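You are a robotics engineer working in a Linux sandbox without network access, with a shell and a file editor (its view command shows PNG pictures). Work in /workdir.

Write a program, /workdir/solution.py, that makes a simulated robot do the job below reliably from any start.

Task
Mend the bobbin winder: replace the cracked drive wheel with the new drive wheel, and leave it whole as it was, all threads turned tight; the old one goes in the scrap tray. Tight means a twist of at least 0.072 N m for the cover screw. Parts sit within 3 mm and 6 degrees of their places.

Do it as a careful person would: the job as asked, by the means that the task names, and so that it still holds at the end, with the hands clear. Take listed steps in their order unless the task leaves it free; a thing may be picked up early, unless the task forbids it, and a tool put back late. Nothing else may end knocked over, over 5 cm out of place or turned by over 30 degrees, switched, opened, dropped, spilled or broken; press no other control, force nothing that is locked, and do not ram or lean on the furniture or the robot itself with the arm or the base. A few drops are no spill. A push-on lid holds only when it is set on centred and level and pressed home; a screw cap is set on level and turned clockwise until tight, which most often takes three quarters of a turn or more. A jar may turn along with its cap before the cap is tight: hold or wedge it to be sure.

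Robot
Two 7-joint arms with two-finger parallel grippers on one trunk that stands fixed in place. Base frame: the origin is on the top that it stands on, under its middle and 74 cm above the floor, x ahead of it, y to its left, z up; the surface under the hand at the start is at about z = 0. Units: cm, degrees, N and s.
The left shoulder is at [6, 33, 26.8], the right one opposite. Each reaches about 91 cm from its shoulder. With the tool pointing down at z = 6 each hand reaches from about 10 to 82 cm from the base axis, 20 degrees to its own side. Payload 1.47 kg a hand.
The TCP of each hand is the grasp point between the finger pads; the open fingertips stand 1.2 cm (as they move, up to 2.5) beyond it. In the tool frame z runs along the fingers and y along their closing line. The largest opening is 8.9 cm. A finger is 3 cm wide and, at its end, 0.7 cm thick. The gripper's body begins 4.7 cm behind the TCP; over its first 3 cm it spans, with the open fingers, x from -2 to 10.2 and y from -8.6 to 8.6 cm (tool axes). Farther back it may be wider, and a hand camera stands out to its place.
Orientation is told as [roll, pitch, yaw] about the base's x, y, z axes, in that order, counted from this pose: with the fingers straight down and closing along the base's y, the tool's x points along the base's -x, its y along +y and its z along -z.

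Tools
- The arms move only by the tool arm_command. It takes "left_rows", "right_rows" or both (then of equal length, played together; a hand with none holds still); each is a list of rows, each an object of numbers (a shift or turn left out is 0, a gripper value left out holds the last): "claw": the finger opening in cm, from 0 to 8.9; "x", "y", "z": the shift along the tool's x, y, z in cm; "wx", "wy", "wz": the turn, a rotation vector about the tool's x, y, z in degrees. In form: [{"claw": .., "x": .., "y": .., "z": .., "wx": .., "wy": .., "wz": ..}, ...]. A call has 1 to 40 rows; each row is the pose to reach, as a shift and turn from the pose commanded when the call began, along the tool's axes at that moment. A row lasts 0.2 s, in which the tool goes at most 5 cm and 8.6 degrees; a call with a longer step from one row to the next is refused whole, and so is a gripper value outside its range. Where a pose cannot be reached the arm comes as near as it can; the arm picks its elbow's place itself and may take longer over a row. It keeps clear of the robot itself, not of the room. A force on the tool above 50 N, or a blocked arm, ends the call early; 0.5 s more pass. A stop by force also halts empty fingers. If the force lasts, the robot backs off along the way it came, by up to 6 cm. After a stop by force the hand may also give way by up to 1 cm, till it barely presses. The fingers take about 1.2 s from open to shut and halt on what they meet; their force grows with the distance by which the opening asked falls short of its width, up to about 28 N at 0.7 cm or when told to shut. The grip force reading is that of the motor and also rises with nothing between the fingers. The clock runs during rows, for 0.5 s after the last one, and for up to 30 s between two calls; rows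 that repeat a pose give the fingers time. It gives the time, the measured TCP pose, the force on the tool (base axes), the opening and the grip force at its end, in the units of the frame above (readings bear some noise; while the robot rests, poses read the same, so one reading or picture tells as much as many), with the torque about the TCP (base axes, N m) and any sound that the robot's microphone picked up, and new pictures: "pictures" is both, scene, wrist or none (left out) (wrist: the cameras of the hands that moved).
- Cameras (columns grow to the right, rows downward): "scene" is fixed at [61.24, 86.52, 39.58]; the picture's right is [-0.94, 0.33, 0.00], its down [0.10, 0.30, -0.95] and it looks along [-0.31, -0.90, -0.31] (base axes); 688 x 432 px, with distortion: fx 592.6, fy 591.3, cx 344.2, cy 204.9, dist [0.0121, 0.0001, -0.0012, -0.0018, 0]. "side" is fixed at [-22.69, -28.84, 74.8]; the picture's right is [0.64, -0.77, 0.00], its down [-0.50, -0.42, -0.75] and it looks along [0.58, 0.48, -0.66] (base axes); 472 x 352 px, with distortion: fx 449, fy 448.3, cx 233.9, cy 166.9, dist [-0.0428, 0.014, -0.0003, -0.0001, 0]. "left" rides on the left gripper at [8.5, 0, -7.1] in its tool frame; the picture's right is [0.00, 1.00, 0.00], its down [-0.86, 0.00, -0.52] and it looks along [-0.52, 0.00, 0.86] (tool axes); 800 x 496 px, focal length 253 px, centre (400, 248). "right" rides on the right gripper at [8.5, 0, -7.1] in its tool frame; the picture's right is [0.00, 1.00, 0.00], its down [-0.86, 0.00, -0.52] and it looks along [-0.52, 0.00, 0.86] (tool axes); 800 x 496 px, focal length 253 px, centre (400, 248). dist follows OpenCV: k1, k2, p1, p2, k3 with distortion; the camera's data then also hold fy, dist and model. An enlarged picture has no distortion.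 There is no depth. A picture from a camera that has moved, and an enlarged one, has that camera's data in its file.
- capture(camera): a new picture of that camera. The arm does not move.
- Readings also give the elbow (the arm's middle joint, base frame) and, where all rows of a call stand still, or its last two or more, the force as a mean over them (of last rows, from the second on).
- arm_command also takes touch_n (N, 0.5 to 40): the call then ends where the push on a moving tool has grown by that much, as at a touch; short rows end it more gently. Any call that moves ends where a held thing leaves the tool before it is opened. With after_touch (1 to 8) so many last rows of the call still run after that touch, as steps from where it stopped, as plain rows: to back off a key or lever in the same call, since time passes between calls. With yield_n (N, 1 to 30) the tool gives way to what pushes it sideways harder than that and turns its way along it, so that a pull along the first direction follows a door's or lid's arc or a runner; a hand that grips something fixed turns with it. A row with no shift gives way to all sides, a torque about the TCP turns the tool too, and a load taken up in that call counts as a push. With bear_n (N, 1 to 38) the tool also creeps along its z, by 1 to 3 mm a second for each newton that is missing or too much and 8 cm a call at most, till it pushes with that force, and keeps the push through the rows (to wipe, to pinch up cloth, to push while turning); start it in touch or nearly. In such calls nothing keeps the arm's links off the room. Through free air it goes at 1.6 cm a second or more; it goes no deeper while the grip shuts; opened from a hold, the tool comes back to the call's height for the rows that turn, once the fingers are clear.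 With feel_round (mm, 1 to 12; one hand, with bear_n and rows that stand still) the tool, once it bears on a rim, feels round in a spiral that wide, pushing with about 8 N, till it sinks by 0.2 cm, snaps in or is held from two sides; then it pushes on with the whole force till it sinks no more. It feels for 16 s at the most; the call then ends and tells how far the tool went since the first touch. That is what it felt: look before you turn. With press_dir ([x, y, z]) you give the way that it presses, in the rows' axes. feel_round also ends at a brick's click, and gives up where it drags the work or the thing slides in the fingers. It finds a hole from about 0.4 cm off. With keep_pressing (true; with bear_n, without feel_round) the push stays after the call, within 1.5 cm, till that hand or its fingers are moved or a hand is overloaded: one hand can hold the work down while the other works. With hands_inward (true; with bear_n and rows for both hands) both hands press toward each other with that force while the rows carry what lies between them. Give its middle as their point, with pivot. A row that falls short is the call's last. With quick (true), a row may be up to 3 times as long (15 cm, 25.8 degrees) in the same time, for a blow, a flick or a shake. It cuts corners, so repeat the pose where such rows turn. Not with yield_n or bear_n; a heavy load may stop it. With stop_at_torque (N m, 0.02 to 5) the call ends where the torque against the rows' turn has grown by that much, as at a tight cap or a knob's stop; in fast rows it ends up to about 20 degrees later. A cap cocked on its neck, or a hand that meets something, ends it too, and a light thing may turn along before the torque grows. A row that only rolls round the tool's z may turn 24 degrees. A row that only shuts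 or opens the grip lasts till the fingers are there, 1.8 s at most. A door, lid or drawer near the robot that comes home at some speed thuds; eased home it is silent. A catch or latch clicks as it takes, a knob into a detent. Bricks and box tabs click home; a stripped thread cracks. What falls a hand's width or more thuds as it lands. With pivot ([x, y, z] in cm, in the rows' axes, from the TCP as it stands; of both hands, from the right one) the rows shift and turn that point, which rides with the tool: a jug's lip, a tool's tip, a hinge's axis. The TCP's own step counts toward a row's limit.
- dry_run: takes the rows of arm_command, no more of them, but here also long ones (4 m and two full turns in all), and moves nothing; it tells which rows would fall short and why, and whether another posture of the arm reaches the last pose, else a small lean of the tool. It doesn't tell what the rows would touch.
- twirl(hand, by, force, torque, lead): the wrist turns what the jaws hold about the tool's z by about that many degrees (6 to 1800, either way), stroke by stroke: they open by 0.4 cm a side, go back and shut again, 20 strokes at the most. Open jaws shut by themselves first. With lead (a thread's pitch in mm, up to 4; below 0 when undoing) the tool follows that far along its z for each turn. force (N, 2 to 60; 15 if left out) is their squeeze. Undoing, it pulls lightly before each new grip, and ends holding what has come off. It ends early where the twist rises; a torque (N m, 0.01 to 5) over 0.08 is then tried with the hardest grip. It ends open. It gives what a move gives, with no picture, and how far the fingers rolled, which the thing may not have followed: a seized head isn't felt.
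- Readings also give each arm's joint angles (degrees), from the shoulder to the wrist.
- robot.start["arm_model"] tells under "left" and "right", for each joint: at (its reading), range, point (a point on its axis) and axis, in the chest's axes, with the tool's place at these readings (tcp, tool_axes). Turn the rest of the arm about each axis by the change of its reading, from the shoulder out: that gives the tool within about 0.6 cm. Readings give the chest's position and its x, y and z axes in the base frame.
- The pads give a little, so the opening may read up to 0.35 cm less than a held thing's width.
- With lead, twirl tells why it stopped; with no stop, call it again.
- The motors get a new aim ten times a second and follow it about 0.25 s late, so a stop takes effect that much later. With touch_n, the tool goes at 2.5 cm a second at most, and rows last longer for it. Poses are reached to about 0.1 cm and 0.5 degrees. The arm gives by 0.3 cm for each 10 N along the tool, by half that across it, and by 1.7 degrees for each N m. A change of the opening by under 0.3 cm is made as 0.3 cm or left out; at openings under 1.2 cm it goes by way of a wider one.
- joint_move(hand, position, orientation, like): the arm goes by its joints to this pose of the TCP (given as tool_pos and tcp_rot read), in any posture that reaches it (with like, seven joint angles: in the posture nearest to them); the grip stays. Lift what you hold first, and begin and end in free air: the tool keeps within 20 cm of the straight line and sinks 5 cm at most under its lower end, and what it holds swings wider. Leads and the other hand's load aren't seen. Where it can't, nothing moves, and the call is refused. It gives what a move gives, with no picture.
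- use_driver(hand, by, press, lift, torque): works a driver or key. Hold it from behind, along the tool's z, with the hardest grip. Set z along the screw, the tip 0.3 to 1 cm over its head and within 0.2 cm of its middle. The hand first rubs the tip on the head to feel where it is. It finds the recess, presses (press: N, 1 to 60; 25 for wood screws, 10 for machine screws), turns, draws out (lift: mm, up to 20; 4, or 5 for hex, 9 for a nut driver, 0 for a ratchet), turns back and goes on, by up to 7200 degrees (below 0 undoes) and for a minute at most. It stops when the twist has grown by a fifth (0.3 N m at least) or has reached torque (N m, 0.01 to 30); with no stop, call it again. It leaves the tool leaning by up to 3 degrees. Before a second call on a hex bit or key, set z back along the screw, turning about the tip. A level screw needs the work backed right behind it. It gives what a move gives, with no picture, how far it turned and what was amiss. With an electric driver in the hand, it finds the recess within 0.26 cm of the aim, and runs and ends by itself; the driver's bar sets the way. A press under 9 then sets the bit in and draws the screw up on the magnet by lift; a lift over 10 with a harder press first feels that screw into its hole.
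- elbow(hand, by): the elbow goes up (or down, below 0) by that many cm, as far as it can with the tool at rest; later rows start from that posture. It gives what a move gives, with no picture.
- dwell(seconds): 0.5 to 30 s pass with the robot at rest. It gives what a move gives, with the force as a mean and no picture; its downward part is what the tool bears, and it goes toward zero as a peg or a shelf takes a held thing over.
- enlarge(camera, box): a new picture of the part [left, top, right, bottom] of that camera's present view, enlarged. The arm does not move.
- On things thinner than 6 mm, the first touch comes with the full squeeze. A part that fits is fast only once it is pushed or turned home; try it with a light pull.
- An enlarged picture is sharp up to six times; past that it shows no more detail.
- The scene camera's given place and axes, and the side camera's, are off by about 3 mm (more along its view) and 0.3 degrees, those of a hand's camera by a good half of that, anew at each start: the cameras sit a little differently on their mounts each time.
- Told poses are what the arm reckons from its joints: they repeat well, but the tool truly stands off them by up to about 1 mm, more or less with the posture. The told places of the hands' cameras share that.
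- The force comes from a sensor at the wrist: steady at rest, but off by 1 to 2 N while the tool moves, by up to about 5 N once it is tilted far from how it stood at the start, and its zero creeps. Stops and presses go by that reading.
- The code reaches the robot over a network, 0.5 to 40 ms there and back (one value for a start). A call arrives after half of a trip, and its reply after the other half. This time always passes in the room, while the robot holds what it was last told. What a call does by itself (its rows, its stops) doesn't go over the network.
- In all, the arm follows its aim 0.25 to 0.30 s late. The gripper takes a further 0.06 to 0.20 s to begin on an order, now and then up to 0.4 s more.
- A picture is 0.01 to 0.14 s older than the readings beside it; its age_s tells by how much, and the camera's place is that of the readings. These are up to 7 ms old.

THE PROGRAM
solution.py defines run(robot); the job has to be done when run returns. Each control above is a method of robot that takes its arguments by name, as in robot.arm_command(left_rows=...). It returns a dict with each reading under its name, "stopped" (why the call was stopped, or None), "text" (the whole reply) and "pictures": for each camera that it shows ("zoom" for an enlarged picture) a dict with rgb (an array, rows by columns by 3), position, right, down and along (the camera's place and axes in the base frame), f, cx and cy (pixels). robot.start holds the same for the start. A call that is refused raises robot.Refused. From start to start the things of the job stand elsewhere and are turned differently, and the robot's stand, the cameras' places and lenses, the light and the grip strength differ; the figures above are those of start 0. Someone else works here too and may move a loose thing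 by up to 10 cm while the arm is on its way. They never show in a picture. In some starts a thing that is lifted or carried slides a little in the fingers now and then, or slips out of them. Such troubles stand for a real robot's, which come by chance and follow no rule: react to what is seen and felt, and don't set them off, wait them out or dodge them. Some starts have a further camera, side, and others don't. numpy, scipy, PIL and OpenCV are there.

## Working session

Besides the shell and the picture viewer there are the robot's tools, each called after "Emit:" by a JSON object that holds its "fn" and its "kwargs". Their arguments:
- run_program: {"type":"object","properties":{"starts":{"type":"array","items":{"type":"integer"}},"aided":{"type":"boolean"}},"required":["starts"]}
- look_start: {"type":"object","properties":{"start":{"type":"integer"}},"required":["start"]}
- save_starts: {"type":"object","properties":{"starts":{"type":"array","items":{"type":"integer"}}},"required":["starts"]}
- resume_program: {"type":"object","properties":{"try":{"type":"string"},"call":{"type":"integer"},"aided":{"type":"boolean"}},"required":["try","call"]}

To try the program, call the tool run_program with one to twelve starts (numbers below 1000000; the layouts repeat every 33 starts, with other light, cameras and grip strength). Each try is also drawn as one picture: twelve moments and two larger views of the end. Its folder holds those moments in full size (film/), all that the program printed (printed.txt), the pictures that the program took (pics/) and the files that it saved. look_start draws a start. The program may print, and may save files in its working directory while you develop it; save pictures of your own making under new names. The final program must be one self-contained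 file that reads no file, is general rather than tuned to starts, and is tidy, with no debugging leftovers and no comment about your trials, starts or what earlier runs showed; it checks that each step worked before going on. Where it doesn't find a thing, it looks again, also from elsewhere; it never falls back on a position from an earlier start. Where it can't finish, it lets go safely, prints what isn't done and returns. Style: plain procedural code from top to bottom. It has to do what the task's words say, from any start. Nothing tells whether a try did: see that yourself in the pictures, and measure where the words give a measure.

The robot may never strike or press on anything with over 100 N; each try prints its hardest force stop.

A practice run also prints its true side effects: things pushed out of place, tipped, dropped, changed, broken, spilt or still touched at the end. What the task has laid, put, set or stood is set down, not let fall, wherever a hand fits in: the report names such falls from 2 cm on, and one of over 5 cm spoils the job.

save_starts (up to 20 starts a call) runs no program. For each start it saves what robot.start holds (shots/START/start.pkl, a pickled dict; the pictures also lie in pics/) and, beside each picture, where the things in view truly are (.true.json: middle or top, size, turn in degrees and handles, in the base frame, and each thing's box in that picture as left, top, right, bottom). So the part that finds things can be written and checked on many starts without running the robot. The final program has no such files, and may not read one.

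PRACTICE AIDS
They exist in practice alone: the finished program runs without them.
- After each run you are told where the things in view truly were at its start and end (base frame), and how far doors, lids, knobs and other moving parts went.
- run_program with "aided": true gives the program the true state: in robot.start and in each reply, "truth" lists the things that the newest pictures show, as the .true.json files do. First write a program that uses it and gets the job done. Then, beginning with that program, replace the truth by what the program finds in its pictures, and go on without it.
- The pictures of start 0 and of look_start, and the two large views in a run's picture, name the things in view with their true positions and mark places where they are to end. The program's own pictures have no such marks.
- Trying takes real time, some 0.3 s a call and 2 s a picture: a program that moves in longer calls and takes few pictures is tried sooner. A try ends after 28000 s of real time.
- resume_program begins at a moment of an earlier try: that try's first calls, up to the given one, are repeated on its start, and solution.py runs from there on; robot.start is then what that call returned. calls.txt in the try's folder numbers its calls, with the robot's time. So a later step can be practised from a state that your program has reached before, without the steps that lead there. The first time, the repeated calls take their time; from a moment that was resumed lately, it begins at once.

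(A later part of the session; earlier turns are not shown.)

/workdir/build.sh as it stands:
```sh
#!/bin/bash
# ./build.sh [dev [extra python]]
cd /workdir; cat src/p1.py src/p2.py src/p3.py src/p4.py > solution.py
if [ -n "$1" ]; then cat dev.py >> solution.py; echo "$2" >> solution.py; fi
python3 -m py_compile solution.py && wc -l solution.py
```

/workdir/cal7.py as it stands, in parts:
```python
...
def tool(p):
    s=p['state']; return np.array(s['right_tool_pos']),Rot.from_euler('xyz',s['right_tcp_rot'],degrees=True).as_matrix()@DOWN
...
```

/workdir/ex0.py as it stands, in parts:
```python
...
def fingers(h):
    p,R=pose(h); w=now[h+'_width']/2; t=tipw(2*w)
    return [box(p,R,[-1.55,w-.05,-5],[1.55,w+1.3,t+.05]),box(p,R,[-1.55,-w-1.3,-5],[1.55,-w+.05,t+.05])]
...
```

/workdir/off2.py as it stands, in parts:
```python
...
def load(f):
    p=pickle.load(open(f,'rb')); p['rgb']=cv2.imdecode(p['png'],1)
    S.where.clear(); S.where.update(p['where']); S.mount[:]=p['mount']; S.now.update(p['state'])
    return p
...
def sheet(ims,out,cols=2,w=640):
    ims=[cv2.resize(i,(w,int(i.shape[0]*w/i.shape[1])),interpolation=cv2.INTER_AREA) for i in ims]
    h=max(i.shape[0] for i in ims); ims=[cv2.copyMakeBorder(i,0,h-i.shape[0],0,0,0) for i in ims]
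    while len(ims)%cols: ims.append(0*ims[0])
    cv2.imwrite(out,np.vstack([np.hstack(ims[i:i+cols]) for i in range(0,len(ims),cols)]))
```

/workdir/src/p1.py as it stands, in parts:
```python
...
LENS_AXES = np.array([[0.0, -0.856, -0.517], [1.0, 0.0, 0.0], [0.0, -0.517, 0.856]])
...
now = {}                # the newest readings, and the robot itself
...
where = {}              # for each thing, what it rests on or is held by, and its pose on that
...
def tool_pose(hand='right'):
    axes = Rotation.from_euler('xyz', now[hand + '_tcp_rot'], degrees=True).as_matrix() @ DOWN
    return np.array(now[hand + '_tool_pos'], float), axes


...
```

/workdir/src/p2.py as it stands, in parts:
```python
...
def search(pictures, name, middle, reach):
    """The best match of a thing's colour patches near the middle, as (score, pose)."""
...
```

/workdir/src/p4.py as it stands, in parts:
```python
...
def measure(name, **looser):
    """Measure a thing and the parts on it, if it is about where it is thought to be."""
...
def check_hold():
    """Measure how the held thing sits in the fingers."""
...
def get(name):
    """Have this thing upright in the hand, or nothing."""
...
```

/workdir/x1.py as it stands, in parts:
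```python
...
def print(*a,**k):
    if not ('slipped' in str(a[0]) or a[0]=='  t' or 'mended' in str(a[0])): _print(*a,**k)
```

```bash
cd /workdir && cat > solution.py <<'EOF'
import numpy as np
def run(robot):
    s = robot.start
    print(s['text'][:1200])
    r = robot.capture(camera='right')
    for t in r.get('truth') or []:
        print({k: v for k, v in t.items() if k not in ('box',)})
    robot.enlarge(camera='right', box=[300,190,500,314])
    robot.capture(camera='scene')
EOF
python3 t2.py 092 093 094 097 099 | cut -c1-200
```

```text
159 with feel 20
093_start160 198.4 stand 13 0 0.1 0.14 0.04 after 0.24 0.91 0.91 14 0.06
093_start163 417.0 cover 13 1 0.05 0.04 0.02 after 0.11 0.9 0.9 13 0.02
093_start164 512.3 cover 13 1 0.05 0.08 0.04 after 0.05 0.92 0.97 14 0.02
093_start168 359.9 stand 13 0 0.07 0.14 0.07 after 0.2 0.9 0.91 14 0.08
093_start168 481.8 cover 14 1 0.2 0.15 0.07 after 0.11 0.88 0.91 13 0.1
093_start170 449.3 cover 13 1 0.08 0.11 0.08 after 0.03 0.99 0.99 15 -0.08
093_start177 188.8 stand 13 0 0.08 0.06 0.02 after 0.19 0.93 0.99 14 0.13
093_start177 444.8 cover 13 1 0.11 0.07 0.06 after 0.12 0.93 0.93 15 -0.07
093_start186 197.5 stand 13 0 0.1 0.16 0.11 after 0.23 0.94 0.96 14 0.05
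093_start186 467.8 cover 13 1 0.1 0.07 0.03 after 0.19 0.88 0.88 14 0.24
093_start186 498.2 cover 11 1 0.21 0.3 0.1 after 0.11 0.93 0.93 14 -0.04
093_start211 540.6 cover 11 1 0.05 0.05 0.01 after 0.17 0.95 1.0 15 0.13
093_start211 572.4 cover 14 1 0.16 0.17 0.02 after 0.1 0.92 0.99 13 0.01
094_start172 193.2 stand 13 0 0.15 0.2 0.05 after 0.18 0.92 0.93 13 -0.05
094_start172 498.9 cover 13 1 0.08 0.08 0.0 after 0.04 0.97 0.97 14 -0.01
094_start174 304.7 stand 13 0 0.0 0.05 0.05 after 0.19 0.89 0.97 14 0.14
094_start181 216.3 stand 13 0 0.09 0.07 0.07 after 0.18 0.91 0.93 14 0.09
094_start181 331.1 stand 13 0 0.03 0.02 0.01 after 0.18 0.9 0.96 14 0.1
094_start188 217.9 stand 13 0 0.1 0.13 0.05 after 0.18 0.9 0.9 13 0.03
094_start190 301.7 stand 13 0 0.05 0.15 0.11 after 0.21 0.94 0.94 14 0.06
094_start191 453.5 cover 12 1 0.12 0.09 0.04 after 0.07 0.99 0.99 14 0.04
094_start192 311.1 stand 13 0 0.24 0.31 0.11 after 0.32 0.96 0.96 13 0.02
094_start193 427.1 cover 14 1 0.17 0.2 0.03 after 0.1 0.95 0.95 14 0.01
094_start193 457.2 cover 14 1 0.14 0.09 0.09 after 0.05 0.93 0.94 14 0.06
094_start194 187.3 stand 13 0 0.21 0.2 0.02 after 0.24 0.96 0.96 14 0.03
097_start207 348.2 stand 13 0 0.01 0.11 0.11 after 0.24 0.85 0.92 13 0.14
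097_start208 542.4 cover 14 1 0.05 0.09 0.06 after 0.01 0.99 0.99 13 -0.03
097_start208 575.7 cover 13 1 0.07 0.11 0.06 after 0.06 0.97 0.99 12 0.08
097_start209 205.2 stand 13 0 0.05 0.02 0.03 after 0.19 0.94 0.97 14 0.15
097_start209 321.5 collar 13 0 0.05 0.08 0.06 after 0.2 0.91 0.94 13 0.09
097_start209 447.1 cover 13 1 0.06 0.02 0.05 after 0.18 0.89 0.91 13 -0.09
097_start210 316.2 stand 13 0 0.06 0.04 0.02 after 0.24 0.93 0.94 13 0.13
097_start212 486.0 cover 11 1 0.06 0.05 0.02 after 0.03 0.96 0.96 14 -0.01
097_start214 311.2 stand 13 0 0.05 0.05 0.01 after 0.19 0.91 0.96 14 0.13
097_start214 436.0 cover 14 1 0.05 0.03 0.02 after 0.06 0.95 0.99 15 0.05
097_start215 238.7 stand 13 0 0.03 0.14 0.12 after 0.26 0.91 0.96 13 0.09
097_start215 516.5 cover 16 1 0.06 0.16 0.11 after 0.05 0.94 1.0 14 0.07
097_start216 603.5 cover 11 1 0.06 0.07 0.02 after 0.08 0.96 0.96 14 -0.01
097_start239 233.6 stand 13 0 0.26 0.18 0.1 after 0.24 0.99 0.99 14 0.05
[0.06 0.1  0.16 0.18 0.26]
[0.06 0.09 0.13 0.18 0.31]
[0.05 0.08 0.11 0.12 0.14]
[0.09 0.14 0.19 0.24 0.32]
[-0.07 -0.05  0.03  0.13  0.15]
```

Emit:
{"fn": "resume_program", "kwargs": {"try": "098_start220", "call": 398, "aided": true}}

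```text
start 220: the program ran to its end; ended at 591 s after 3 calls; force stops 0; side effects: bw screw0 is still touched; picture: runs/100_start220/film.png
truly, at the start (base frame, cm): bobbin winder middle [20.1, -17.4, 5.5], turned -63.0 degrees; new drive wheel middle [5.8, -45.8, 1.1], turned 128.0 degrees; wheel cover middle [18.7, -14.7, 6.9], turned -63.0 degrees; bobbin middle [18.7, -14.7, 10.0], turned -63.0 degrees; cover screw middle [16.7, -10.8, 8.0], turned -63.0 degrees; cover screw middle [20.7, -18.7, 8.0], turned -63.0 degrees; bobbin collar middle [18.7, -14.7, 9.0], turned -63.0 degrees; scrap top [18.8, 3.2, 0.4], turned -63.0 degrees; leaflet middle [47.0, -10.6, 13.3], turned -103.0 degrees; cross screwdriver middle [27.5, -44.7, 7.8], turned -84.0 degrees; scrap tray middle [18.8, 3.2, 1.1], turned -63.0 degrees
truly, at the end (base frame, cm): bobbin winder middle [19.7, -18.0, 5.5], turned -58.0 degrees; new drive wheel middle [18.1, -15.5, 6.9], turned -61.0 degrees; wheel cover middle [18.1, -15.4, 7.0], turned -63.0 degrees; bobbin middle [29.7, -6.7, 0.6], turned -64.0 degrees; cover screw middle [16.2, -11.5, 8.9], turned 61.0 degrees; cover screw middle [26.7, -38.7, 4.1], turned 39.0 degrees; bobbin collar middle [30.6, -13.7, 0.5], turned 5.0 degrees; cracked drive wheel middle [18.7, 3.0, 1.5], turned -77.0 degrees; scrap top [18.9, 3.2, 0.4], turned -63.0 degrees; scrap tray middle [18.9, 3.2, 1.1], turned -63.0 degrees; leaflet middle [47.0, -10.6, 13.3], turned -103.0 degrees; cross screwdriver middle [27.5, -44.7, 7.8], turned -84.0 degrees
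time_s: 591.2
left_tool_pos: [39.57, 61.26, 42.0]
left_tcp_rot: [0.1, 12.1, -139.9]
left_ft_force: [0.3, -0.4, 0.5]
left_wrist_torque: [0.06, 0.07, 0.01]
left_width: 0.0
left_finger_force: 22.3
left_joint angles: [52.4, -47.5, -53.4, 101.5, -45.5, 97.3, 35.6]
left_elbow: [-2.5, 51.0, 48.89]
right_tool_pos: [16.26, -11.24, 11.64]
right_tcp_rot: [-0.3, -13.1, -112.7]
right_ft_force: [0.3, -0.1, 0.8]
right_wrist_torque: [0.02, 0.06, -0.01]
right_width: 0.92
right_finger_force: 27.9
right_joint angles: [33.2, -29.6, 32.6, 158.7, 16.2, 61.4, -16.4]
right_elbow: [-4.39, -36.41, 54.5]
right joints allow a turn about the tool's z of: [240.0, -230.0]
chest position: [0.02, -0.01, 26.8]
chest axes: [[1.0, 0.0, 0.0], [0.0, 1.0, 0.0], [0.0, 0.0, 1.0]]
stopped in row 3 (right hand): the force on the tool changed by as much as was asked; the commanded pose now lies on the row's line, as far along as the tool got
{'name': 'bobbin winder', 'centre': [19.7, -18.0, 5.5], 'size': [20.0, 12.0, 11.0], 'yaw': -58.0, 'tilt': 0, 'foot_top_z': [0.0, 11.0]}
{'name': 'new drive wheel', 'centre': [18.1, -15.5, 6.9], 'size': [4.4, 4.4, 2.1], 'yaw': -61.0, 'tilt': 0, 'foot_top_z': [5.8, 7.9]}
{'name': 'wheel cover', 'centre': [18.1, -15.4, 7.0], 'size': [10.8, 5.8, 2.9], 'yaw': -63.0, 'tilt': 0, 'foot_top_z': [5.5, 8.4]}
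{'name': 'bobbin', 'centre': [29.7, -6.7, 0.6], 'size': [2.6, 2.4, 1.1], 'yaw': -64.0, 'tilt': 0, 'foot_top_z': [0.0, 1.1]}
{'name': 'cover screw', 'centre': [16.2, -11.5, 8.9], 'size': [0.9, 0.9, 1.6], 'yaw': 61.0, 'tilt': 1, 'foot_top_z': [8.1, 9.7]}
{'name': 'cover screw', 'centre': [26.7, -38.7, 4.1], 'size': [0.9, 0.9, 1.6], 'yaw': 39.0, 'tilt': 0, 'foot_top_z': [3.3, 4.9]}
{'name': 'bobbin collar', 'centre': [30.6, -13.7, 0.5], 'size': [3.0, 2.9, 0.9], 'yaw': 5.0, 'tilt': 0, 'foot_top_z': [0.0, 0.9]}
{'name': 'scrap', 'top': [18.9, 3.2, 0.4], 'size': [10.4, 8.4], 'yaw': -63.0}
{'name': 'scrap tray', 'centre': [18.9, 3.2, 1.1], 'size': [11.0, 9.0, 2.2], 'yaw': -63.0, 'tilt': 0, 'foot_top_z': [0.0, 2.2]}
{'name': 'leaflet', 'centre': [47.0, -10.6, 13.3], 'size': [42.0, 19.3, 26.5], 'yaw': -103.0, 'tilt': 0, 'foot_top_z': [0.0, 26.5]}
{'name': 'cross screwdriver', 'centre': [27.5, -44.7, 7.8], 'size': [2.6, 2.6, 14.6], 'yaw': -84.0, 'tilt': 1, 'foot_top_z': [0.5, 15.1]}
```

Emit:
{"fn": "resume_program", "kwargs": {"try": "098_start220", "call": 333, "aided": true}}

```text
start 220: the program ran to its end; ended at 475 s after 3 calls; force stops 0; side effects: bw hood is still touched; picture: runs/101_start220/film.png
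truly, at the start (base frame, cm): bobbin winder middle [20.1, -17.4, 5.5], turned -63.0 degrees; new drive wheel middle [5.8, -45.8, 1.1], turned 128.0 degrees; wheel cover middle [18.7, -14.7, 6.9], turned -63.0 degrees; bobbin middle [18.7, -14.7, 10.0], turned -63.0 degrees; cover screw middle [16.7, -10.8, 8.0], turned -63.0 degrees; cover screw middle [20.7, -18.7, 8.0], turned -63.0 degrees; bobbin collar middle [18.7, -14.7, 9.0], turned -63.0 degrees; scrap top [18.8, 3.2, 0.4], turned -63.0 degrees; leaflet middle [47.0, -10.6, 13.3], turned -103.0 degrees; cross screwdriver middle [27.5, -44.7, 7.8], turned -84.0 degrees; scrap tray middle [18.8, 3.2, 1.1], turned -63.0 degrees
truly, at the end (base frame, cm): bobbin winder middle [20.1, -17.4, 5.5], turned -63.0 degrees; new drive wheel middle [18.7, -14.8, 6.9], turned -65.0 degrees; wheel cover middle [18.7, -14.8, 7.0], turned -63.0 degrees; bobbin middle [29.7, -6.7, 0.6], turned -64.0 degrees; bobbin collar middle [30.6, -13.7, 0.5], turned 5.0 degrees; cracked drive wheel middle [18.7, 3.0, 1.5], turned -77.0 degrees; scrap top [18.9, 3.2, 0.4], turned -63.0 degrees; scrap tray middle [18.9, 3.2, 1.1], turned -63.0 degrees; leaflet middle [47.0, -10.6, 13.3], turned -103.0 degrees; cross screwdriver middle [27.5, -44.7, 7.8], turned -84.0 degrees
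time_s: 474.6
left_tool_pos: [39.57, 61.26, 42.0]
left_tcp_rot: [0.1, 12.1, -139.9]
left_ft_force: [0.2, -0.1, 0.1]
left_wrist_torque: [0.02, 0.05, -0.01]
left_width: 0.0
left_finger_force: 22.3
left_joint angles: [52.7, -47.7, -53.4, 101.5, -45.8, 97.5, 35.7]
left_elbow: [-2.5, 51.1, 48.79]
right_tool_pos: [18.74, -14.79, 9.91]
right_tcp_rot: [0.0, 0.1, -62.6]
right_ft_force: [0.8, -0.2, 0.5]
right_wrist_torque: [0.07, 0.12, 0.0]
right_width: 5.8
right_finger_force: 27.9
right_joint angles: [44.6, -43.1, 13.4, 174.6, 12.4, 48.4, -71.2]
right_elbow: [-6.49, -43.61, 51.7]
right joints allow a turn about the tool's z of: [160.0, -160.0]
chest position: [0.02, -0.01, 26.8]
chest axes: [[1.0, 0.0, 0.0], [0.0, 1.0, 0.0], [0.0, 0.0, 1.0]]
stopped in row 33 (right hand): the force on the tool changed by as much as was asked; the commanded pose now lies on the row's line, as far along as the tool got
{'name': 'bobbin winder', 'centre': [20.1, -17.4, 5.5], 'size': [20.0, 12.0, 11.0], 'yaw': -63.0, 'tilt': 0, 'foot_top_z': [0.0, 11.0]}
{'name': 'new drive wheel', 'centre': [18.7, -14.8, 6.9], 'size': [4.4, 4.4, 2.1], 'yaw': -65.0, 'tilt': 0, 'foot_top_z': [5.8, 7.9]}
{'name': 'wheel cover', 'centre': [18.7, -14.8, 7.0], 'size': [10.8, 5.8, 2.9], 'yaw': -63.0, 'tilt': 0, 'foot_top_z': [5.5, 8.4]}
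{'name': 'bobbin', 'centre': [29.7, -6.7, 0.6], 'size': [2.6, 2.4, 1.1], 'yaw': -64.0, 'tilt': 0, 'foot_top_z': [0.0, 1.1]}
{'name': 'cover screw', 'centre': [27.0, -41.2, 4.1], 'size': [0.9, 0.9, 1.6], 'yaw': 65.0, 'tilt': 0, 'foot_top_z': [3.3, 4.9]}
{'name': 'cover screw', 'centre': [26.7, -38.7, 4.1], 'size': [0.9, 0.9, 1.6], 'yaw': 39.0, 'tilt': 0, 'foot_top_z': [3.3, 4.9]}
{'name': 'bobbin collar', 'centre': [30.6, -13.7, 0.5], 'size': [3.0, 2.9, 0.9], 'yaw': 5.0, 'tilt': 0, 'foot_top_z': [0.0, 0.9]}
{'name': 'scrap', 'top': [18.9, 3.2, 0.4], 'size': [10.4, 8.4], 'yaw': -63.0}
{'name': 'scrap tray', 'centre': [18.9, 3.2, 1.1], 'size': [11.0, 9.0, 2.2], 'yaw': -63.0, 'tilt': 0, 'foot_top_z': [0.0, 2.2]}
{'name': 'leaflet', 'centre': [47.0, -10.6, 13.3], 'size': [42.0, 19.3, 26.5], 'yaw': -103.0, 'tilt': 0, 'foot_top_z': [0.0, 26.5]}
{'name': 'cross screwdriver', 'centre': [27.5, -44.7, 7.8], 'size': [2.6, 2.6, 14.6], 'yaw': -84.0, 'tilt': 1, 'foot_top_z': [0.5, 15.1]}
```

```bash
cd /workdir && cat src/p2.py; cat off2.py
```

```text
# ---------------------------------------------------------------- finding things by colour

def camera(picture, change=0):
    """The camera of a picture; the right one is corrected by what is known of its mount."""
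    offset = (mount + change) * (picture['hand'] == 'right')
    u, _, vt = np.linalg.svd(np.column_stack([picture['right'], picture['down'], picture['along']]))
    axes = u @ vt
    return dict(eye=picture['position'] + axes @ offset[:3], axes=axes @ turn(offset[3:]), f=picture['f'],
                middle=np.array([picture['cx'], picture['cy']]) - 0.5, size=picture['rgb'].shape[1::-1])


def project(cam, points):
    d = (points - cam['eye']) @ cam['axes']
    return cam['middle'] + cam['f'] * d[..., :2] / np.maximum(d[..., 2:], 1e-3)


def sample(image, pixels, border=cv2.BORDER_REPLICATE):
    flat = np.clip(pixels, -9, 9999).astype(np.float32).reshape(len(pixels), -1, 2)
    values = cv2.remap(image, flat, None, cv2.INTER_LINEAR, borderMode=border)
    return values.reshape(pixels.shape[:-1] + image.shape[2:])


def colours(picture):
    """How much each pixel is of each named colour, judged against the green of the table."""
    if 'colours' not in picture:
        r, g, b = np.log(cv2.GaussianBlur(picture['rgb'].astype(np.float32), (0, 0), 0.8) + 3).transpose(2, 0, 1)
        u, v = r - g, b - g
        counts, us, vs = np.histogram2d(u[g > 3.5], v[g > 3.5], 40, [[-0.44, -0.04]] * 2)
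        counts = cv2.GaussianBlur(counts, (0, 0), 1.5)
        peaks = (counts == cv2.dilate(counts, np.ones((7, 7)))) * counts
        i, j = np.unravel_index((peaks * us[:-1, None] ** 4 * vs[:-1] ** 2).argmax(), counts.shape)
        u, v = u - np.float32(us[i] + 0.005), v - np.float32(vs[j] + 0.005)
        off = np.hypot(u, v)
        light = g - (np.median(g[off < 0.04]) if (off < 0.04).any() else np.median(g))
        gleam = g - cv2.medianBlur(np.uint8(45 * g + 0.5), int(picture['f'] / 7) | 1) / np.float32(45)
        speckle = cv2.GaussianBlur(np.minimum(np.abs(gleam), 0.25), (0, 0), picture['f'] / 250)

        def above(x, limit, soft):
            return np.clip((x - limit) / soft + 0.5, 0, 1)
        picture['colours'] = {
            'table': above(-off, -0.085, 0.06),
            'dark': above(-light, 0.45, 0.4) * above(-u, -0.4, 0.1),
            'cream': above(-np.hypot(u - 0.2, v - 0.04), -0.1, 0.06) * above(light, -0.1, 0.3),
            'grey': above(-np.hypot(u - 0.12, v - 0.17), -0.11, 0.06) * above(-speckle, -0.12, 0.06),
            'red': above(u, 0.5, 0.2) * above(v, -0.16, 0.1),
            'wood': above(u, 0.34, 0.1) * above(-v, 0.05, 0.08) * above(v, -0.65, 0.2),
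            'yellow': above(-v, 0.35, 0.2) * above(-u, -0.5, 0.1)}
    return picture['colours']


def grid(middle, reach, step):
    """Places on the table within a square around the middle."""
    line = np.arange(-round(reach / step), round(reach / step) + 1) * step
    x, y = np.meshgrid(middle[0] + line, middle[1] + line, indexing='ij')
    return np.dstack([x, y, 0 * x])


def plan(pictures, kind, places):
    """How much each place shows a colour in any of the pictures, or with 'not', in none."""
    found = np.max([sample(colours(picture)[kind.split()[-1]], project(camera(picture), places), cv2.BORDER_CONSTANT)
                    for picture in pictures], axis=0)
    return 1 - found if kind.startswith('not') else found


def box_distance(local, middle, half):
    d = np.abs(local[..., :2] - middle) - half
    return np.linalg.norm(np.maximum(d, 0), axis=-1) + np.minimum(d.max(-1), 0)


def search(pictures, name, middle, reach):
    """The best match of a thing's colour patches near the middle, as (score, pose)."""
    size = max(np.hypot(*np.abs(mid) + half) + far for _, _, mid, half, _, far in SIGNS[name])
    step = float(np.clip(size / 26, reach / 250, 1.0))
    places, stamp = grid(middle, reach + size, step), grid(ROUND, size, step)
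    maps = [plan(pictures, kind, places + z * UP) for kind, z, *_ in SIGNS[name]]
    near = np.hypot(places[..., 0] - middle[0], places[..., 1] - middle[1]) < reach
    best = -1.0, None
    for yaw in HEADINGS[name]:
        score = near.astype(np.float32)
        for found, (_, _, mid, half, inner, outer) in zip(maps, SIGNS[name]):
            d = box_distance(stamp @ spin(yaw), mid, half)
            patch = np.clip(np.minimum(d - inner, outer - d) / step + 0.5, 0, 1).astype(np.float32)
            score *= cv2.filter2D(found, -1, patch / patch.sum())
        k = np.unravel_index(score.argmax(), score.shape)
        if score[k] > best[0]:
            best = float(score[k]), (places[k], spin(yaw))
    return best


def strays(picture, name):
    """The places where a picture shows something unknown of about this thing's size, the likeliest first."""
    def meet(pixels, z):
        rays = np.c_[(pixels - cam['middle']) / cam['f'], np.ones(len(pixels))] @ cam['axes'].T
        return cam['eye'] + rays * (z - cam['eye'][2]) / np.minimum(rays[:, 2:], -0.1)

    def is_over_support(points):
        at, axes = pose_of(support)
        return support == 'table' or box_distance((points - at) @ axes, *BULK[support][0][:2]) < -0.3
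    cam, shown, own, found = camera(picture), colours(picture), family(name), []
    for support, (kind, height) in FLOORS.items():
        floor = pose_of(support)[0][2] + height
        mask = np.uint8(shown['yellow'] > 0.5 if name == 'driver' else shown[kind] < 0.5)[::2, ::2]
        for z in np.arange(floor + 0.5, 16) if name != 'driver' else ():
            points = meet(2 * np.c_[columns, rows], z)
            mask[rows, columns] = (room(points, own) > 0.3) & (z > floor + 1 or is_over_support(points))
        _, _, stats, middles = cv2.connectedComponentsWithStats(mask.copy())
        for count, at in zip(stats[1:, cv2.CC_STAT_AREA], meet(2 * middles[1:], floor + size_of(name).min() / 2)):
            area = count * (2 * (at - cam['eye']) @ cam['axes'][:, 2] / cam['f']) ** 2
            misfit = abs(np.log(area / np.sort(size_of(name))[1:].prod() / 0.7))
            if misfit < 1.4 and support not in (name, *lost) and is_over_support(at) and room(at, own) > 0:
                found.append((misfit + span(at, pose_of(name)[0]) / 15 + (room(at, own) < 0.8), at_height(at, floor)))
    return [at for _, at in sorted(found, key=lambda stray: stray[0]) if visible(picture['fingers'], at[None], cam)[0]]


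# ---------------------------------------------------------------- measuring things by their edges

def outline(solid, eye):
    """Points on a solid's edges, with the edges' directions."""
    points, along = [np.zeros((0, 3))], [np.zeros((0, 3))]
    for r, z, n in solid.get('rings', ()):
        a = np.linspace(0, 2 * np.pi, n, endpoint=False)
        points.append(np.c_[r * np.cos(a), r * np.sin(a), np.full(n, z)])
        along.append(np.c_[-np.sin(a), np.cos(a), np.zeros(n)])
    ex, ey, _ = (eye - solid['at']) @ solid['axes']
    for r, z0, z1, n in solid.get('sides', ()):
        for side in (-1, 1):
            a = np.arctan2(ey, ex) + side * np.arccos(r / max(r, np.hypot(ex, ey)))
            points.append(np.c_[np.full(n, r * np.cos(a)), np.full(n, r * np.sin(a)), np.linspace(z0, z1, n)])
            along.append(np.tile(UP, (n, 1)))
    if solid.get('edges'):
        (x0, y0, z0), (x1, y1, z1) = solid['low'], solid['high']
        corners = [(x0, y0), (x1, y0), (x1, y1), (x0, y1)]
        for i, corner in enumerate(corners):
            for a, b, n in (((*corners[i - 1], z1), (*corner, z1), 30 if i % 2 else 24),
                            ((*corners[i - 1], z0), (*corner, z0), 14), ((*corner, z0), (*corner, z1), 5)):
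                points.append(np.linspace(a, b, n + 2)[1:-1])
                along.append(np.tile(unit(np.subtract(b, a)), (n, 1)))
    return solid['at'] + np.vstack(points) @ solid['axes'].T, np.vstack(along) @ solid['axes'].T


def solids_of(names, changes=()):
    return [solid for name in names if name in SHAPE for solid in SHAPE[name](*pose_of(name, changes))]


def outlines(names, eye, changes=()):
    """The edge points of these things, with their directions and the name of the thing for each."""
    parts = [(*outline(solid, eye), name) for name in names for solid in solids_of([name], changes)]
    points, along, owners = zip(*parts)
    return np.vstack(points), np.vstack(along), np.repeat(owners, [len(part) for part in points])


def inside(solid, points):
    q = (points - solid['at']) @ solid['axes']
    if 'profile' in solid:
        r, z = solid['profile'].T
        return np.hypot(q[..., 0], q[..., 1]) < np.interp(q[..., 2], z, r, 0, 0) - 0.004
    low, high, wall = solid['low'], solid['high'], solid['wall']
    within = np.all((q > low + 0.004) & (q < high - 0.004), axis=-1)
    within[within] = np.any((q[within] < low + (wall, wall, 0)) | (q[within] > high - wall), axis=-1)
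    return within


def visible(solids, points, cam):
    depths = np.r_[np.arange(0.03, 1, 0.04), np.arange(1, 4, 0.08), np.arange(4, 18, 0.25)]
    rays = points[:, None] + unit(cam['eye'] - points)[:, None] * depths[:, None]
    pixels = project(cam, points)
    clear = np.all((pixels > 4) & (pixels < np.array(cam['size']) - 5), axis=1)
    for solid in solids:
        clear[clear] = ~inside(solid, rays[clear]).any(1)
    return clear


def tone(picture):
    """The smoothed picture, with its dark parts brought up. Also notes how grainy it is."""
    if 'tone' not in picture:
        smooth = cv2.GaussianBlur(np.sqrt(picture['rgb'].astype(np.float32) / 255 + 0.01), (0, 0), 0.9)
        picture['tone'] = smooth
        picture['grain'] = float(np.median(np.linalg.norm(smooth[2::5, ::5] - smooth[:-2:5, ::5], axis=-1)) / 2)
    return picture['tone']


def nearest_edges(picture, pixels, tangents, reach):
    """For each pixel, how far across its edge the picture has one, and how clear that one is."""
    normals = tangents @ [[0, 1], [-1, 0]]
    d = np.arange(-reach - 1, reach + 1.01, 0.5)
    line = pixels[:, None, None] + d[:, None, None] * normals[:, None, None]
    values = sample(tone(picture), line + np.array([[-2], [0], [2]]) * tangents[:, None, None]).mean(2)
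    d, slope = d[3:-3], np.linalg.norm(values[:, 4:] - values[:, :-4], axis=-1) / 2
    before, here, after = slope[:, :-2], slope[:, 1:-1], slope[:, 2:]
    peak = (here >= before) & (here > after)
    k = np.arange(len(pixels)), np.argmax(peak * np.sqrt(here) * np.exp(-0.8 * (d / reach) ** 2), axis=1)
    shift = 0.25 * (after[k] - before[k]) / (np.abs(2 * here[k] - before[k] - after[k]) + 1e-9)
    clearness = peak[k] * np.clip((here[k] - picture['grain']) / 0.016, 0, 1) ** 2
    return d[k[1]] + np.clip(shift, -0.25, 0.25), clearness, normals


def motions(name, points, owners, cam, changes):
    """How the edge points move, as the camera sees them, with each of a thing's six freedoms."""
    if name == 'mount':
        origin, frame, share = cam['eye'], cam['axes'], -1
    else:
        origin, frame = pose_of(name, changes)[0], pose_of(where[name][0], changes)[1]
        share = np.isin(owners, family(name))[:, None]
    return ([share * axis + 0 * points for axis in frame.T]
            + [share * np.cross(np.radians(axis), points - origin) for axis in frame.T])


def fit(pictures, slacks, start=ZERO, reaches=(0.35, 0.2, 0.12, 0.07, 0.04)):
    """Adjust the poses of things until their edges lie on those of the pictures.

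    slacks tells for each thing how far it may be off in shift and turn; start is a first change for
    the first of them. Returns the changes, and for each thing the share of its edges that was found.
    """
    names = [name for name in slacks if name != 'mount']
    prior = (np.concatenate(list(slacks.values())) + 1e-4) ** -2
    x = np.r_[start, np.zeros(len(prior) - len(start))]
    changes = dict(zip(slacks, x.reshape(-1, 6)))
    for reach in reaches:
        solids, rows = solids_of(where, changes), []
        for picture in pictures:
            cam = camera(picture, changes.get('mount', 0))
            points, along, owners = outlines(names, cam['eye'], changes)
            clear = visible(solids + picture['fingers'], points, cam)
            if clear.sum() < 10:
                return changes, dict.fromkeys(names + ['all', 'count'], 0.0)
            points, along, owners = points[clear], along[clear], owners[clear]
            pixels = project(cam, points)
            tangents = unit(project(cam, points + 0.01 * along) - pixels + 1e-9)
            window = max(3, round(reach * cam['f'] / np.linalg.norm(points.mean(0) - cam['eye'])))
            gap, weight, normals = nearest_edges(picture, pixels, tangents, window)
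            moves = np.array([move for name in slacks for move in motions(name, points, owners, cam, changes)])
            slopes = ((project(cam, points + 1e-3 * moves) - pixels) * normals).sum(-1).T / 1e-3
            rows.append((slopes, gap, weight, owners))
        slopes, gaps, weights, owners = map(np.concatenate, zip(*rows))
        step = 0 * x
        for scale in np.geomspace(window, max(0.8, window / 5), 6):
            w = weights / (1 + ((gaps - slopes @ step) / scale) ** 2) ** 2 / (4 * scale ** 2)
            step = np.linalg.solve(slopes.T @ (slopes * w[:, None]) + np.diag(prior), slopes.T @ (w * gaps) - prior * x)
        x += step
    found = (weights > 0.03) & (np.abs(gaps - slopes @ step) < 1.5)
    shares = {name: found[owners == name].sum() / max(12, np.sum(owners == name)) for name in names}
    return changes, dict(shares, all=found.sum() / max(40, len(found)), count=found.sum())


def best_shift(picture, name, shifts, changes=(), blur=0.0):
    """The shift that lays a thing's edges best on the picture's, and by what factor it stands out."""
    cam = camera(picture)
    points, along, _ = outlines([name], cam['eye'], changes)
    clear = visible(solids_of([name, where[name][0]], changes), points, cam)
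    if clear.sum() < 10:
        return ZERO, 0.0
    points, along = points[clear], along[clear]
    across = unit(project(cam, points + 0.01 * along) - project(cam, points)) @ [[0, 1], [-1, 0]]
    across *= max(1.0, blur * cam['f'] / np.linalg.norm(points[0] - cam['eye']))
    pixels = project(cam, points + shifts[:, None])
    slopes = np.linalg.norm(sample(tone(picture), pixels + across) - sample(tone(picture), pixels - across), axis=-1)
    scores = np.sqrt(slopes).mean(1)
    return shifts[scores.argmax()], scores.max() / np.median(scores)


def detail(picture):
    """How much each pixel lies within fine, sharp detail, such as a screw's thread."""
    if 'detail' not in picture:
        logs = cv2.GaussianBlur(np.log(picture['rgb'].astype(np.float32) + 12), (0, 0), 1.5)
        fine = logs - cv2.GaussianBlur(logs, (0, 0), 6)
        slope = np.sqrt((cv2.Sobel(fine, -1, 1, 0) ** 2 + cv2.Sobel(fine, -1, 0, 1) ** 2).sum(-1))
        sharp = np.clip(slope / max(np.median(slope), 0.03) / 2 - 1.4, 0, 1)
        picture['detail'] = cv2.erode(cv2.dilate(sharp, np.ones((7, 7))), np.ones((13, 13)))
    return picture['detail']


def best_silhouette(picture, pose, shifts):
    """The shift that lays a screw best over fine detail with plain ground round it, and how well that fits."""
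    cam, middle = camera(picture), pose[0] - SCREW_LENGTH / 2 * pose[1][:, 2]
    line = unit(middle - cam['eye'])
    side = unit(np.cross(line, pose[1][:, 2]))
    points = middle + grid(ROUND, 1.3, 0.13) @ [side, np.cross(side, line), line]
    covered = inside(screw(*pose)[0], points[:, :, None] + np.arange(-1, 1, 0.05)[:, None] * line).any(-1)
    border = ~covered & (cv2.distanceTransform(np.uint8(~covered), cv2.DIST_L2, 5) < 3.1)
    within, around = (sample(detail(picture), project(cam, points[part] + shifts[:, None])).mean(1)
                      for part in (covered, border))
    scores = within * (1 - around)
    return shifts[scores.argmax()], scores.max()


def adopt(changes):
    for name, change in changes.items():
        if name == 'mount':
            mount[:] += change
        else:
            support, at, axes = where[name]
            where[name] = support, at + change[:3], turn(change[3:]) @ axes


"""offline helpers for the dev layer's pkl files"""
import pickle, cv2, numpy as np, importlib.util, os, sys, glob
src=''.join(open(f'/workdir/src/p{i}.py').read() for i in (1,2,3,4))
import types; S=types.ModuleType('S'); exec(compile(src,'S','exec'),S.__dict__)
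np.set_printoptions(precision=2, suppress=True, linewidth=200)
def load(f):
    p=pickle.load(open(f,'rb')); p['rgb']=cv2.imdecode(p['png'],1)
    S.where.clear(); S.where.update(p['where']); S.mount[:]=p['mount']; S.now.update(p['state'])
    return p
def overlay(p,names,changes=(),scale=1):
    im=cv2.resize(p['rgb'][...,::-1].copy(),None,fx=scale,fy=scale,interpolation=cv2.INTER_CUBIC)
    cam=S.camera(p); names=[n for n in names if n in S.SHAPE]
    if names:
        pts,_,_=S.outlines(names,cam['eye'],changes)
        solids=[s for n in S.where if n in S.SHAPE for s in S.SHAPE[n](*S.pose_of(n,changes))]
        ok=S.visible(solids+p['fingers'],pts,cam)
        for x,y in S.project(cam,pts[ok]): cv2.circle(im,(int(round((x+.5)*scale-.5)),int(round((y+.5)*scale-.5))),1,(255,0,255),-1)
    return im
def truth(p,key): return [t for t in p.get('truth') or [] if key in t['name'] and 'centre' in t]
def sheet(ims,out,cols=2,w=640):
    ims=[cv2.resize(i,(w,int(i.shape[0]*w/i.shape[1])),interpolation=cv2.INTER_AREA) for i in ims]
    h=max(i.shape[0] for i in ims); ims=[cv2.copyMakeBorder(i,0,h-i.shape[0],0,0,0) for i in ims]
    while len(ims)%cols: ims.append(0*ims[0])
    cv2.imwrite(out,np.vstack([np.hstack(ims[i:i+cols]) for i in range(0,len(ims),cols)]))
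```

```bash
cd /workdir && ./build.sh && python3 - <<'EOF'
from off2 import *
ims=[]
for n in (342,350,354,366,395,406):
    im=cv2.imread(f'runs/098_start220/pics/{n}_zoom.png'); cv2.putText(im,str(n),(10,30),0,1,(0,0,255),2); ims.append(im)
sheet(ims,'/tmp/s.png',3,520)
EOF
cat runs/098_start220/pics/354_zoom.json; echo; cat runs/098_start220/pics/395_zoom.json
```

```text
1967 solution.py
{"position": [35.96, 18.59, 18.5], "right": [0.8667, -0.4987, -0.001], "down": [-0.4279, -0.7447, 0.5124], "along": [-0.2563, -0.4436, -0.8588], "f": 738.7, "cx": 400.0, "cy": 320.9, "age_s": 0.031}
{"position": [27.42, 2.07, 18.38], "right": [-0.8683, 0.4961, 0.0031], "down": [0.4264, 0.743, 0.5158], "along": [0.2536, 0.4492, -0.8567], "f": 733.8, "cx": 402.9, "cy": 321.9, "age_s": 0.023}
```

View /tmp/s.png

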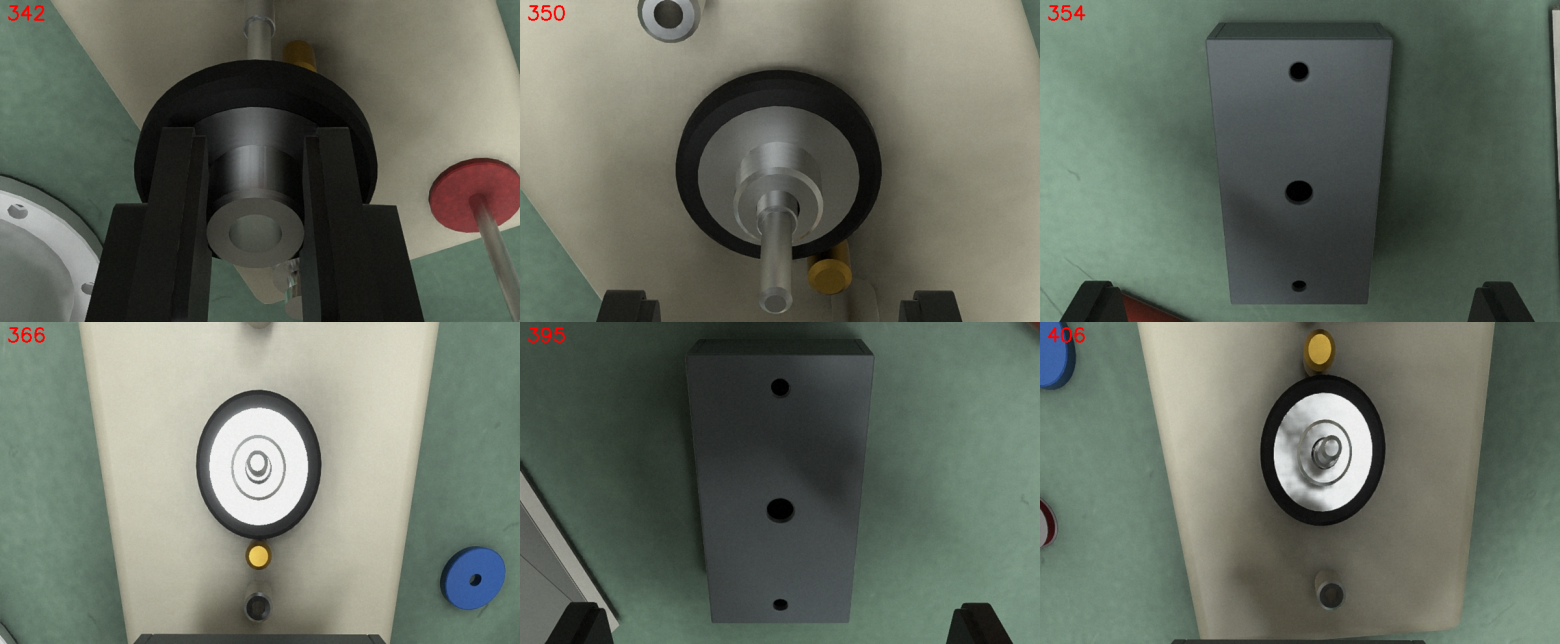

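```bash
cd /workdir && python3 - <<'EOF'
from off2 import *
ims=[]
for n in (370,409,415):
    im=cv2.imread(f'runs/098_start220/pics/{n}_zoom.png'); cv2.putText(im,str(n),(10,30),0,1,(0,0,255),2); ims.append(im)
sheet(ims,'/tmp/s.png',3,520)
EOF
for n in 366 370 406 409 415; do cat runs/098_start220/pics/${n}_zoom.json; echo; done; grep -h "fit.*_cover" runs/099_start220/log.txt | tail -8 | cut -c1-220
```

```text
{"position": [19.05, -15.2, 25.43], "right": [0.887, 0.4619, -0.0003], "down": [0.396, -0.76, 0.5154], "along": [0.2378, -0.4572, -0.8569], "f": 684.2, "cx": 402.7, "cy": 670.3, "age_s": 0.038}
{"position": [14.94, -7.23, 24.03], "right": [0.8865, 0.4627, -0.0014], "down": [0.3969, -0.7589, 0.5162], "along": [0.2377, -0.4582, -0.8565], "f": 483.0, "cx": 399.0, "cy": 171.7, "age_s": 0.053}
{"position": [18.47, -14.41, 25.4], "right": [-0.8864, -0.463, 0.0015], "down": [-0.3948, 0.7575, 0.52], "along": [-0.2419, 0.4603, -0.8542], "f": 675.1, "cx": 400.0, "cy": 661.3, "age_s": 0.036}
{"position": [22.15, -22.83, 23.88], "right": [-0.8872, -0.4614, 0.0007], "down": [-0.3935, 0.7573, 0.5211], "along": [-0.2409, 0.4621, -0.8535], "f": 483.0, "cx": 399.0, "cy": 169.8, "age_s": 0.024}
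{"position": [21.95, -22.94, 15.91], "right": [-0.8863, -0.4632, 0.0001], "down": [-0.3968, 0.7593, 0.5158], "along": [-0.2391, 0.457, -0.8567], "f": 496.3, "cx": 400.0, "cy": 164.7, "age_s": 0.03}
 442.7 #330   fit 039_cover [-0.4  0.  -0.3] {'cover': 0.35, 'all': 0.35, 'count': 60.0} ('cover', array([-0.55,  0.02, -0.01, -0.1 , -0.29,  0.1 ]))
 442.7 #330   fit 039_cover [-0.4  0.   0.3] {'cover': 0.87, 'all': 0.87, 'count': 151.0} ('cover', array([ 0.09,  0.01, -0.05, -0.06, -0.13, -0.05]))
 442.7 #330   fit 039_cover [-0.4  0.  -0.6] {'cover': 0.26, 'all': 0.26, 'count': 48.0} ('cover', array([-0.37, -0.12, -0.34, -0.16, -0.58,  0.23]))
 442.7 #330   fit 039_cover [-0.4  0.   0.6] {'cover': 0.87, 'all': 0.87, 'count': 151.0} ('cover', array([ 0.09,  0.01, -0.05, -0.06, -0.13, -0.05]))
 442.7 #330   fit 039_cover [-0.4  0.   1. ] {'cover': 0.45, 'all': 0.45, 'count': 78.0} ('cover', array([-0.11,  0.  ,  0.76,  0.07,  1.44, -0.03]))
 442.7 #330   fit 039_cover [-0.4  0.   1.4] {'cover': 0.47, 'all': 0.47, 'count': 82.0} ('cover', array([-0.14,  0.01,  0.95,  0.03,  1.93, -0.04]))
 442.7 #330   fit 039_cover [0. 0. 0.] {'cover': 0.92, 'all': 0.92, 'count': 159.0} ('cover', array([ 0.06,  0.01, -0.02,  0.03, -0.31,  0.07]))
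 457.7 #339   fit 042_cover [0. 0. 0.] {'cover': 0.94, 'all': 0.94, 'count': 174.0} ('cover', array([-0.  , -0.07,  0.04, -0.21,  0.1 , -0.21]))
```

View /tmp/s.png

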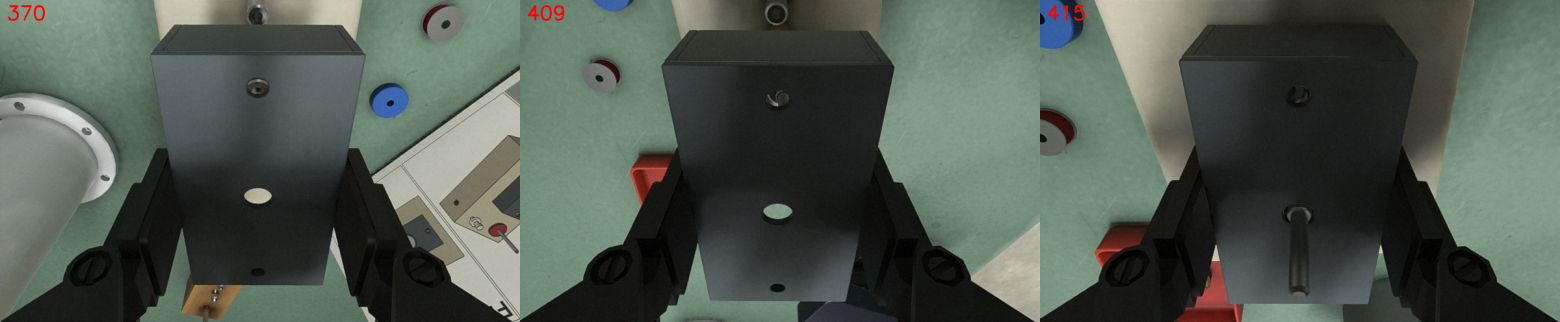

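```bash
cd /workdir && ls runs/099_start220/*.pkl | tail -12 | xargs -n1 basename | tr '\n' ' '; cat > t10.py <<'EOF'
from off2 import *
import json
from scipy.spatial.transform import Rotation
def raw(run,n,like,width):
    load(like)
    p=json.load(open(f'runs/{run}/pics/{n}_zoom.json')); p={k:np.array(v) if isinstance(v,list) else v for k,v in p.items()}
    p['rgb']=cv2.imread(f'runs/{run}/pics/{n}_zoom.png')[...,::-1].copy(); p['hand']='right'
    u,_,vt=np.linalg.svd(np.column_stack([p['right'],p['down'],p['along']])); ax=u@vt
    u,_,vt=np.linalg.svd(ax@S.LENS_AXES.T); tool=u@vt
    S.now.update(right_tool_pos=p['position']-tool@S.LENS_PLACE,right_tcp_rot=Rotation.from_matrix(tool@S.DOWN).as_euler('xyz',degrees=True),right_width=width)
    p['fingers']=S.fingers(*S.tool_pose())
    S.close_up=lambda *a,**k:p
    return p
f0=S.fit
def spy(*a,**k):
    c,s=f0(*a,**k); print(a[2] if len(a)>2 else '',{n:round(float(v),2) for n,v in s.items()},*[(n,v) for n,v in c.items() if abs(v).max()>.02]); return c,s
if __name__=='__main__':
    S.fit=spy
    p=raw('098_start220',370,'runs/099_start220/039_cover.pkl',5.8)
    print(S.where['cover'],S.tool_pose()[0]); S.check_hold(); print(S.where['cover'])
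    p=raw('098_start220',406,'runs/099_start220/038_winder.pkl',5.8)
    S.measure('winder')
EOF
python3 t10.py | cut -c1-200
```

```text
036_new_wheel.pkl 037_cover.pkl 038_winder.pkl 039_cover.pkl 040_winder.pkl 041_winder.pkl 042_cover.pkl 043_stand.pkl 044_winder.pkl 045_second_screw.pkl 046_second_screw.pkl 047_second_screw.pkl ('hand', array([0.05, 0.02, 3.08]), array([[-1., -0., -0.],
       [ 0.,  1., -0.],
       [ 0., -0., -1.]])) [ 18.86 -14.76  16.92]
[0. 0. 0.] {'cover': 0.36, 'all': 0.36, 'count': 65.0} ('cover', array([ 0.21,  0.02,  0.08,  0.15, -1.62,  0.14]))
[ 0.   0.  -0.3] {'cover': 0.17, 'all': 0.17, 'count': 30.0} ('cover', array([-0.01, -0.03, -0.29,  0.03, -1.33, -0.02]))
[0.  0.  0.3] {'cover': 0.56, 'all': 0.56, 'count': 101.0} ('cover', array([ 0.11,  0.1 ,  0.5 ,  0.1 , -0.92,  0.03]))
[ 0.   0.  -0.6] {'cover': 0.14, 'all': 0.14, 'count': 21.0} ('cover', array([ 0.02, -0.04, -0.55,  0.02,  0.23, -0.11]))
[0.  0.  0.6] {'cover': 0.91, 'all': 0.91, 'count': 158.0} ('cover', array([ 0.01, -0.06,  0.89, -0.02, -0.32,  0.06]))
[0. 0. 0.] {'cover': 0.24, 'all': 0.24, 'count': 41.0} ('cover', array([ 0.01, -0.04,  0.  ,  0.15, -0.33, -0.17]))
('hand', array([ 0.06, -0.03,  3.97]), array([[-1., -0.,  0.],
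       [-0.,  1., -0.],
       [-0., -0., -1.]]))
[0. 0. 0.] {'winder': 0.33, 'new wheel': 0.45, 'body': 0.19, 'all': 0.37, 'count': 107.0} ('winder', array([ 0.01, -0.  , -0.  ,  0.  , -0.  ,  0.93]))
[0.  0.5 0. ] {'winder': 0.29, 'new wheel': 0.36, 'body': 0.11, 'all': 0.3, 'count': 86.0} ('winder', array([-0.1 ,  0.42,  0.  , -0.  , -0.  , -0.92]))
[ 0.  -0.5  0. ] {'winder': 0.4, 'new wheel': 0.43, 'body': 0.39, 'all': 0.41, 'count': 124.0} ('winder', array([ 0.07, -0.48,  0.  ,  0.  , -0.  ,  0.12]))
[0.5 0.  0. ] {'winder': 0.32, 'new wheel': 0.34, 'body': 0.08, 'all': 0.3, 'count': 88.0} ('winder', array([ 0.4 ,  0.11, -0.  ,  0.  , -0.  ,  0.29]))
[-0.5  0.   0. ] {'winder': 0.45, 'new wheel': 0.38, 'body': 0.14, 'all': 0.39, 'count': 114.0} ('winder', array([-0.51, -0.06, -0.  , -0.  , -0.  ,  0.23]))
[0.5 0.5 0. ] {'winder': 0.26, 'new wheel': 0.28, 'body': 0.07, 'all': 0.25, 'count': 72.0} ('winder', array([ 0.47,  0.58,  0.  , -0.  ,  0.  , -1.11]))
[ 0.5 -0.5  0. ] {'winder': 0.4, 'new wheel': 0.35, 'body': 0.13, 'all': 0.35, 'count': 105.0} ('winder', array([ 0.5 , -0.44, -0.  ,  0.  ,  0.  , -0.33]))
[-0.5  0.5  0. ] {'winder': 0.37, 'new wheel': 0.37, 'body': 0.07, 'all': 0.34, 'count': 104.0} ('winder', array([-0.47,  0.49,  0.  , -0.  , -0.  ,  0.34]))
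[-0.5 -0.5  0. ] {'winder': 0.58, 'new wheel': 0.35, 'body': 0.35, 'all': 0.45, 'count': 133.0} ('winder', array([-0.45, -0.54,  0.  ,  0.  , -0.  , -0.07]))
```

```bash
cd /workdir && cat > t11.py <<'EOF'
import re,glob,sys,numpy as np,collections
np.set_printoptions(precision=2,suppress=True)
R=collections.defaultdict(list)
for f in sorted(sum((glob.glob('runs/%s*/log.txt'%a) for a in sys.argv[1:]),[])):
    fits=[]
    for l in open(f):
        if '  fit ' in l:
            m=re.search(r'fit (\S+) .*?(\{.*?\})',l); d=eval(m[2]); 
            if fits and fits[-1][0]!=m[1]: fits=[]
            fits.append((m[1],d))
        elif ' measured ' in l and 'True' in l:
            name=re.search(r'measured (.*) True',l)[1]
            c=[d for _,d in fits if name in d]
            b=max(c,key=lambda d:d['all'])
            R[name].append((b['all'],b.get('body',1),len(c),f[5:-8],fits[0][0]))
for n,v in R.items():
    a=np.array([x[:3] for x in v]); print(n,len(v),np.percentile(a[:,0],[0,.5,2,10,50]),np.percentile(a[:,1],[0,.5,2,10,50]),(a[:,2]>1).mean())
    for x in sorted(v)[:8]:
        if x[0]<.66: print('   ',x)
print(sorted(R['winder'],key=lambda x:x[1])[:12])
EOF
python3 t11.py 088 092 093 094 097
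```

```text
Traceback (most recent call last):
  File "/workdir/t11.py", line 12, in <module>
    name=re.search(r'measured (.*) True',l)[1]
         ~~~~~~~~~~~~~~~~~~~~~~~~~~~~~~~~~~^^^
TypeError: 'NoneType' object is not subscriptable
```

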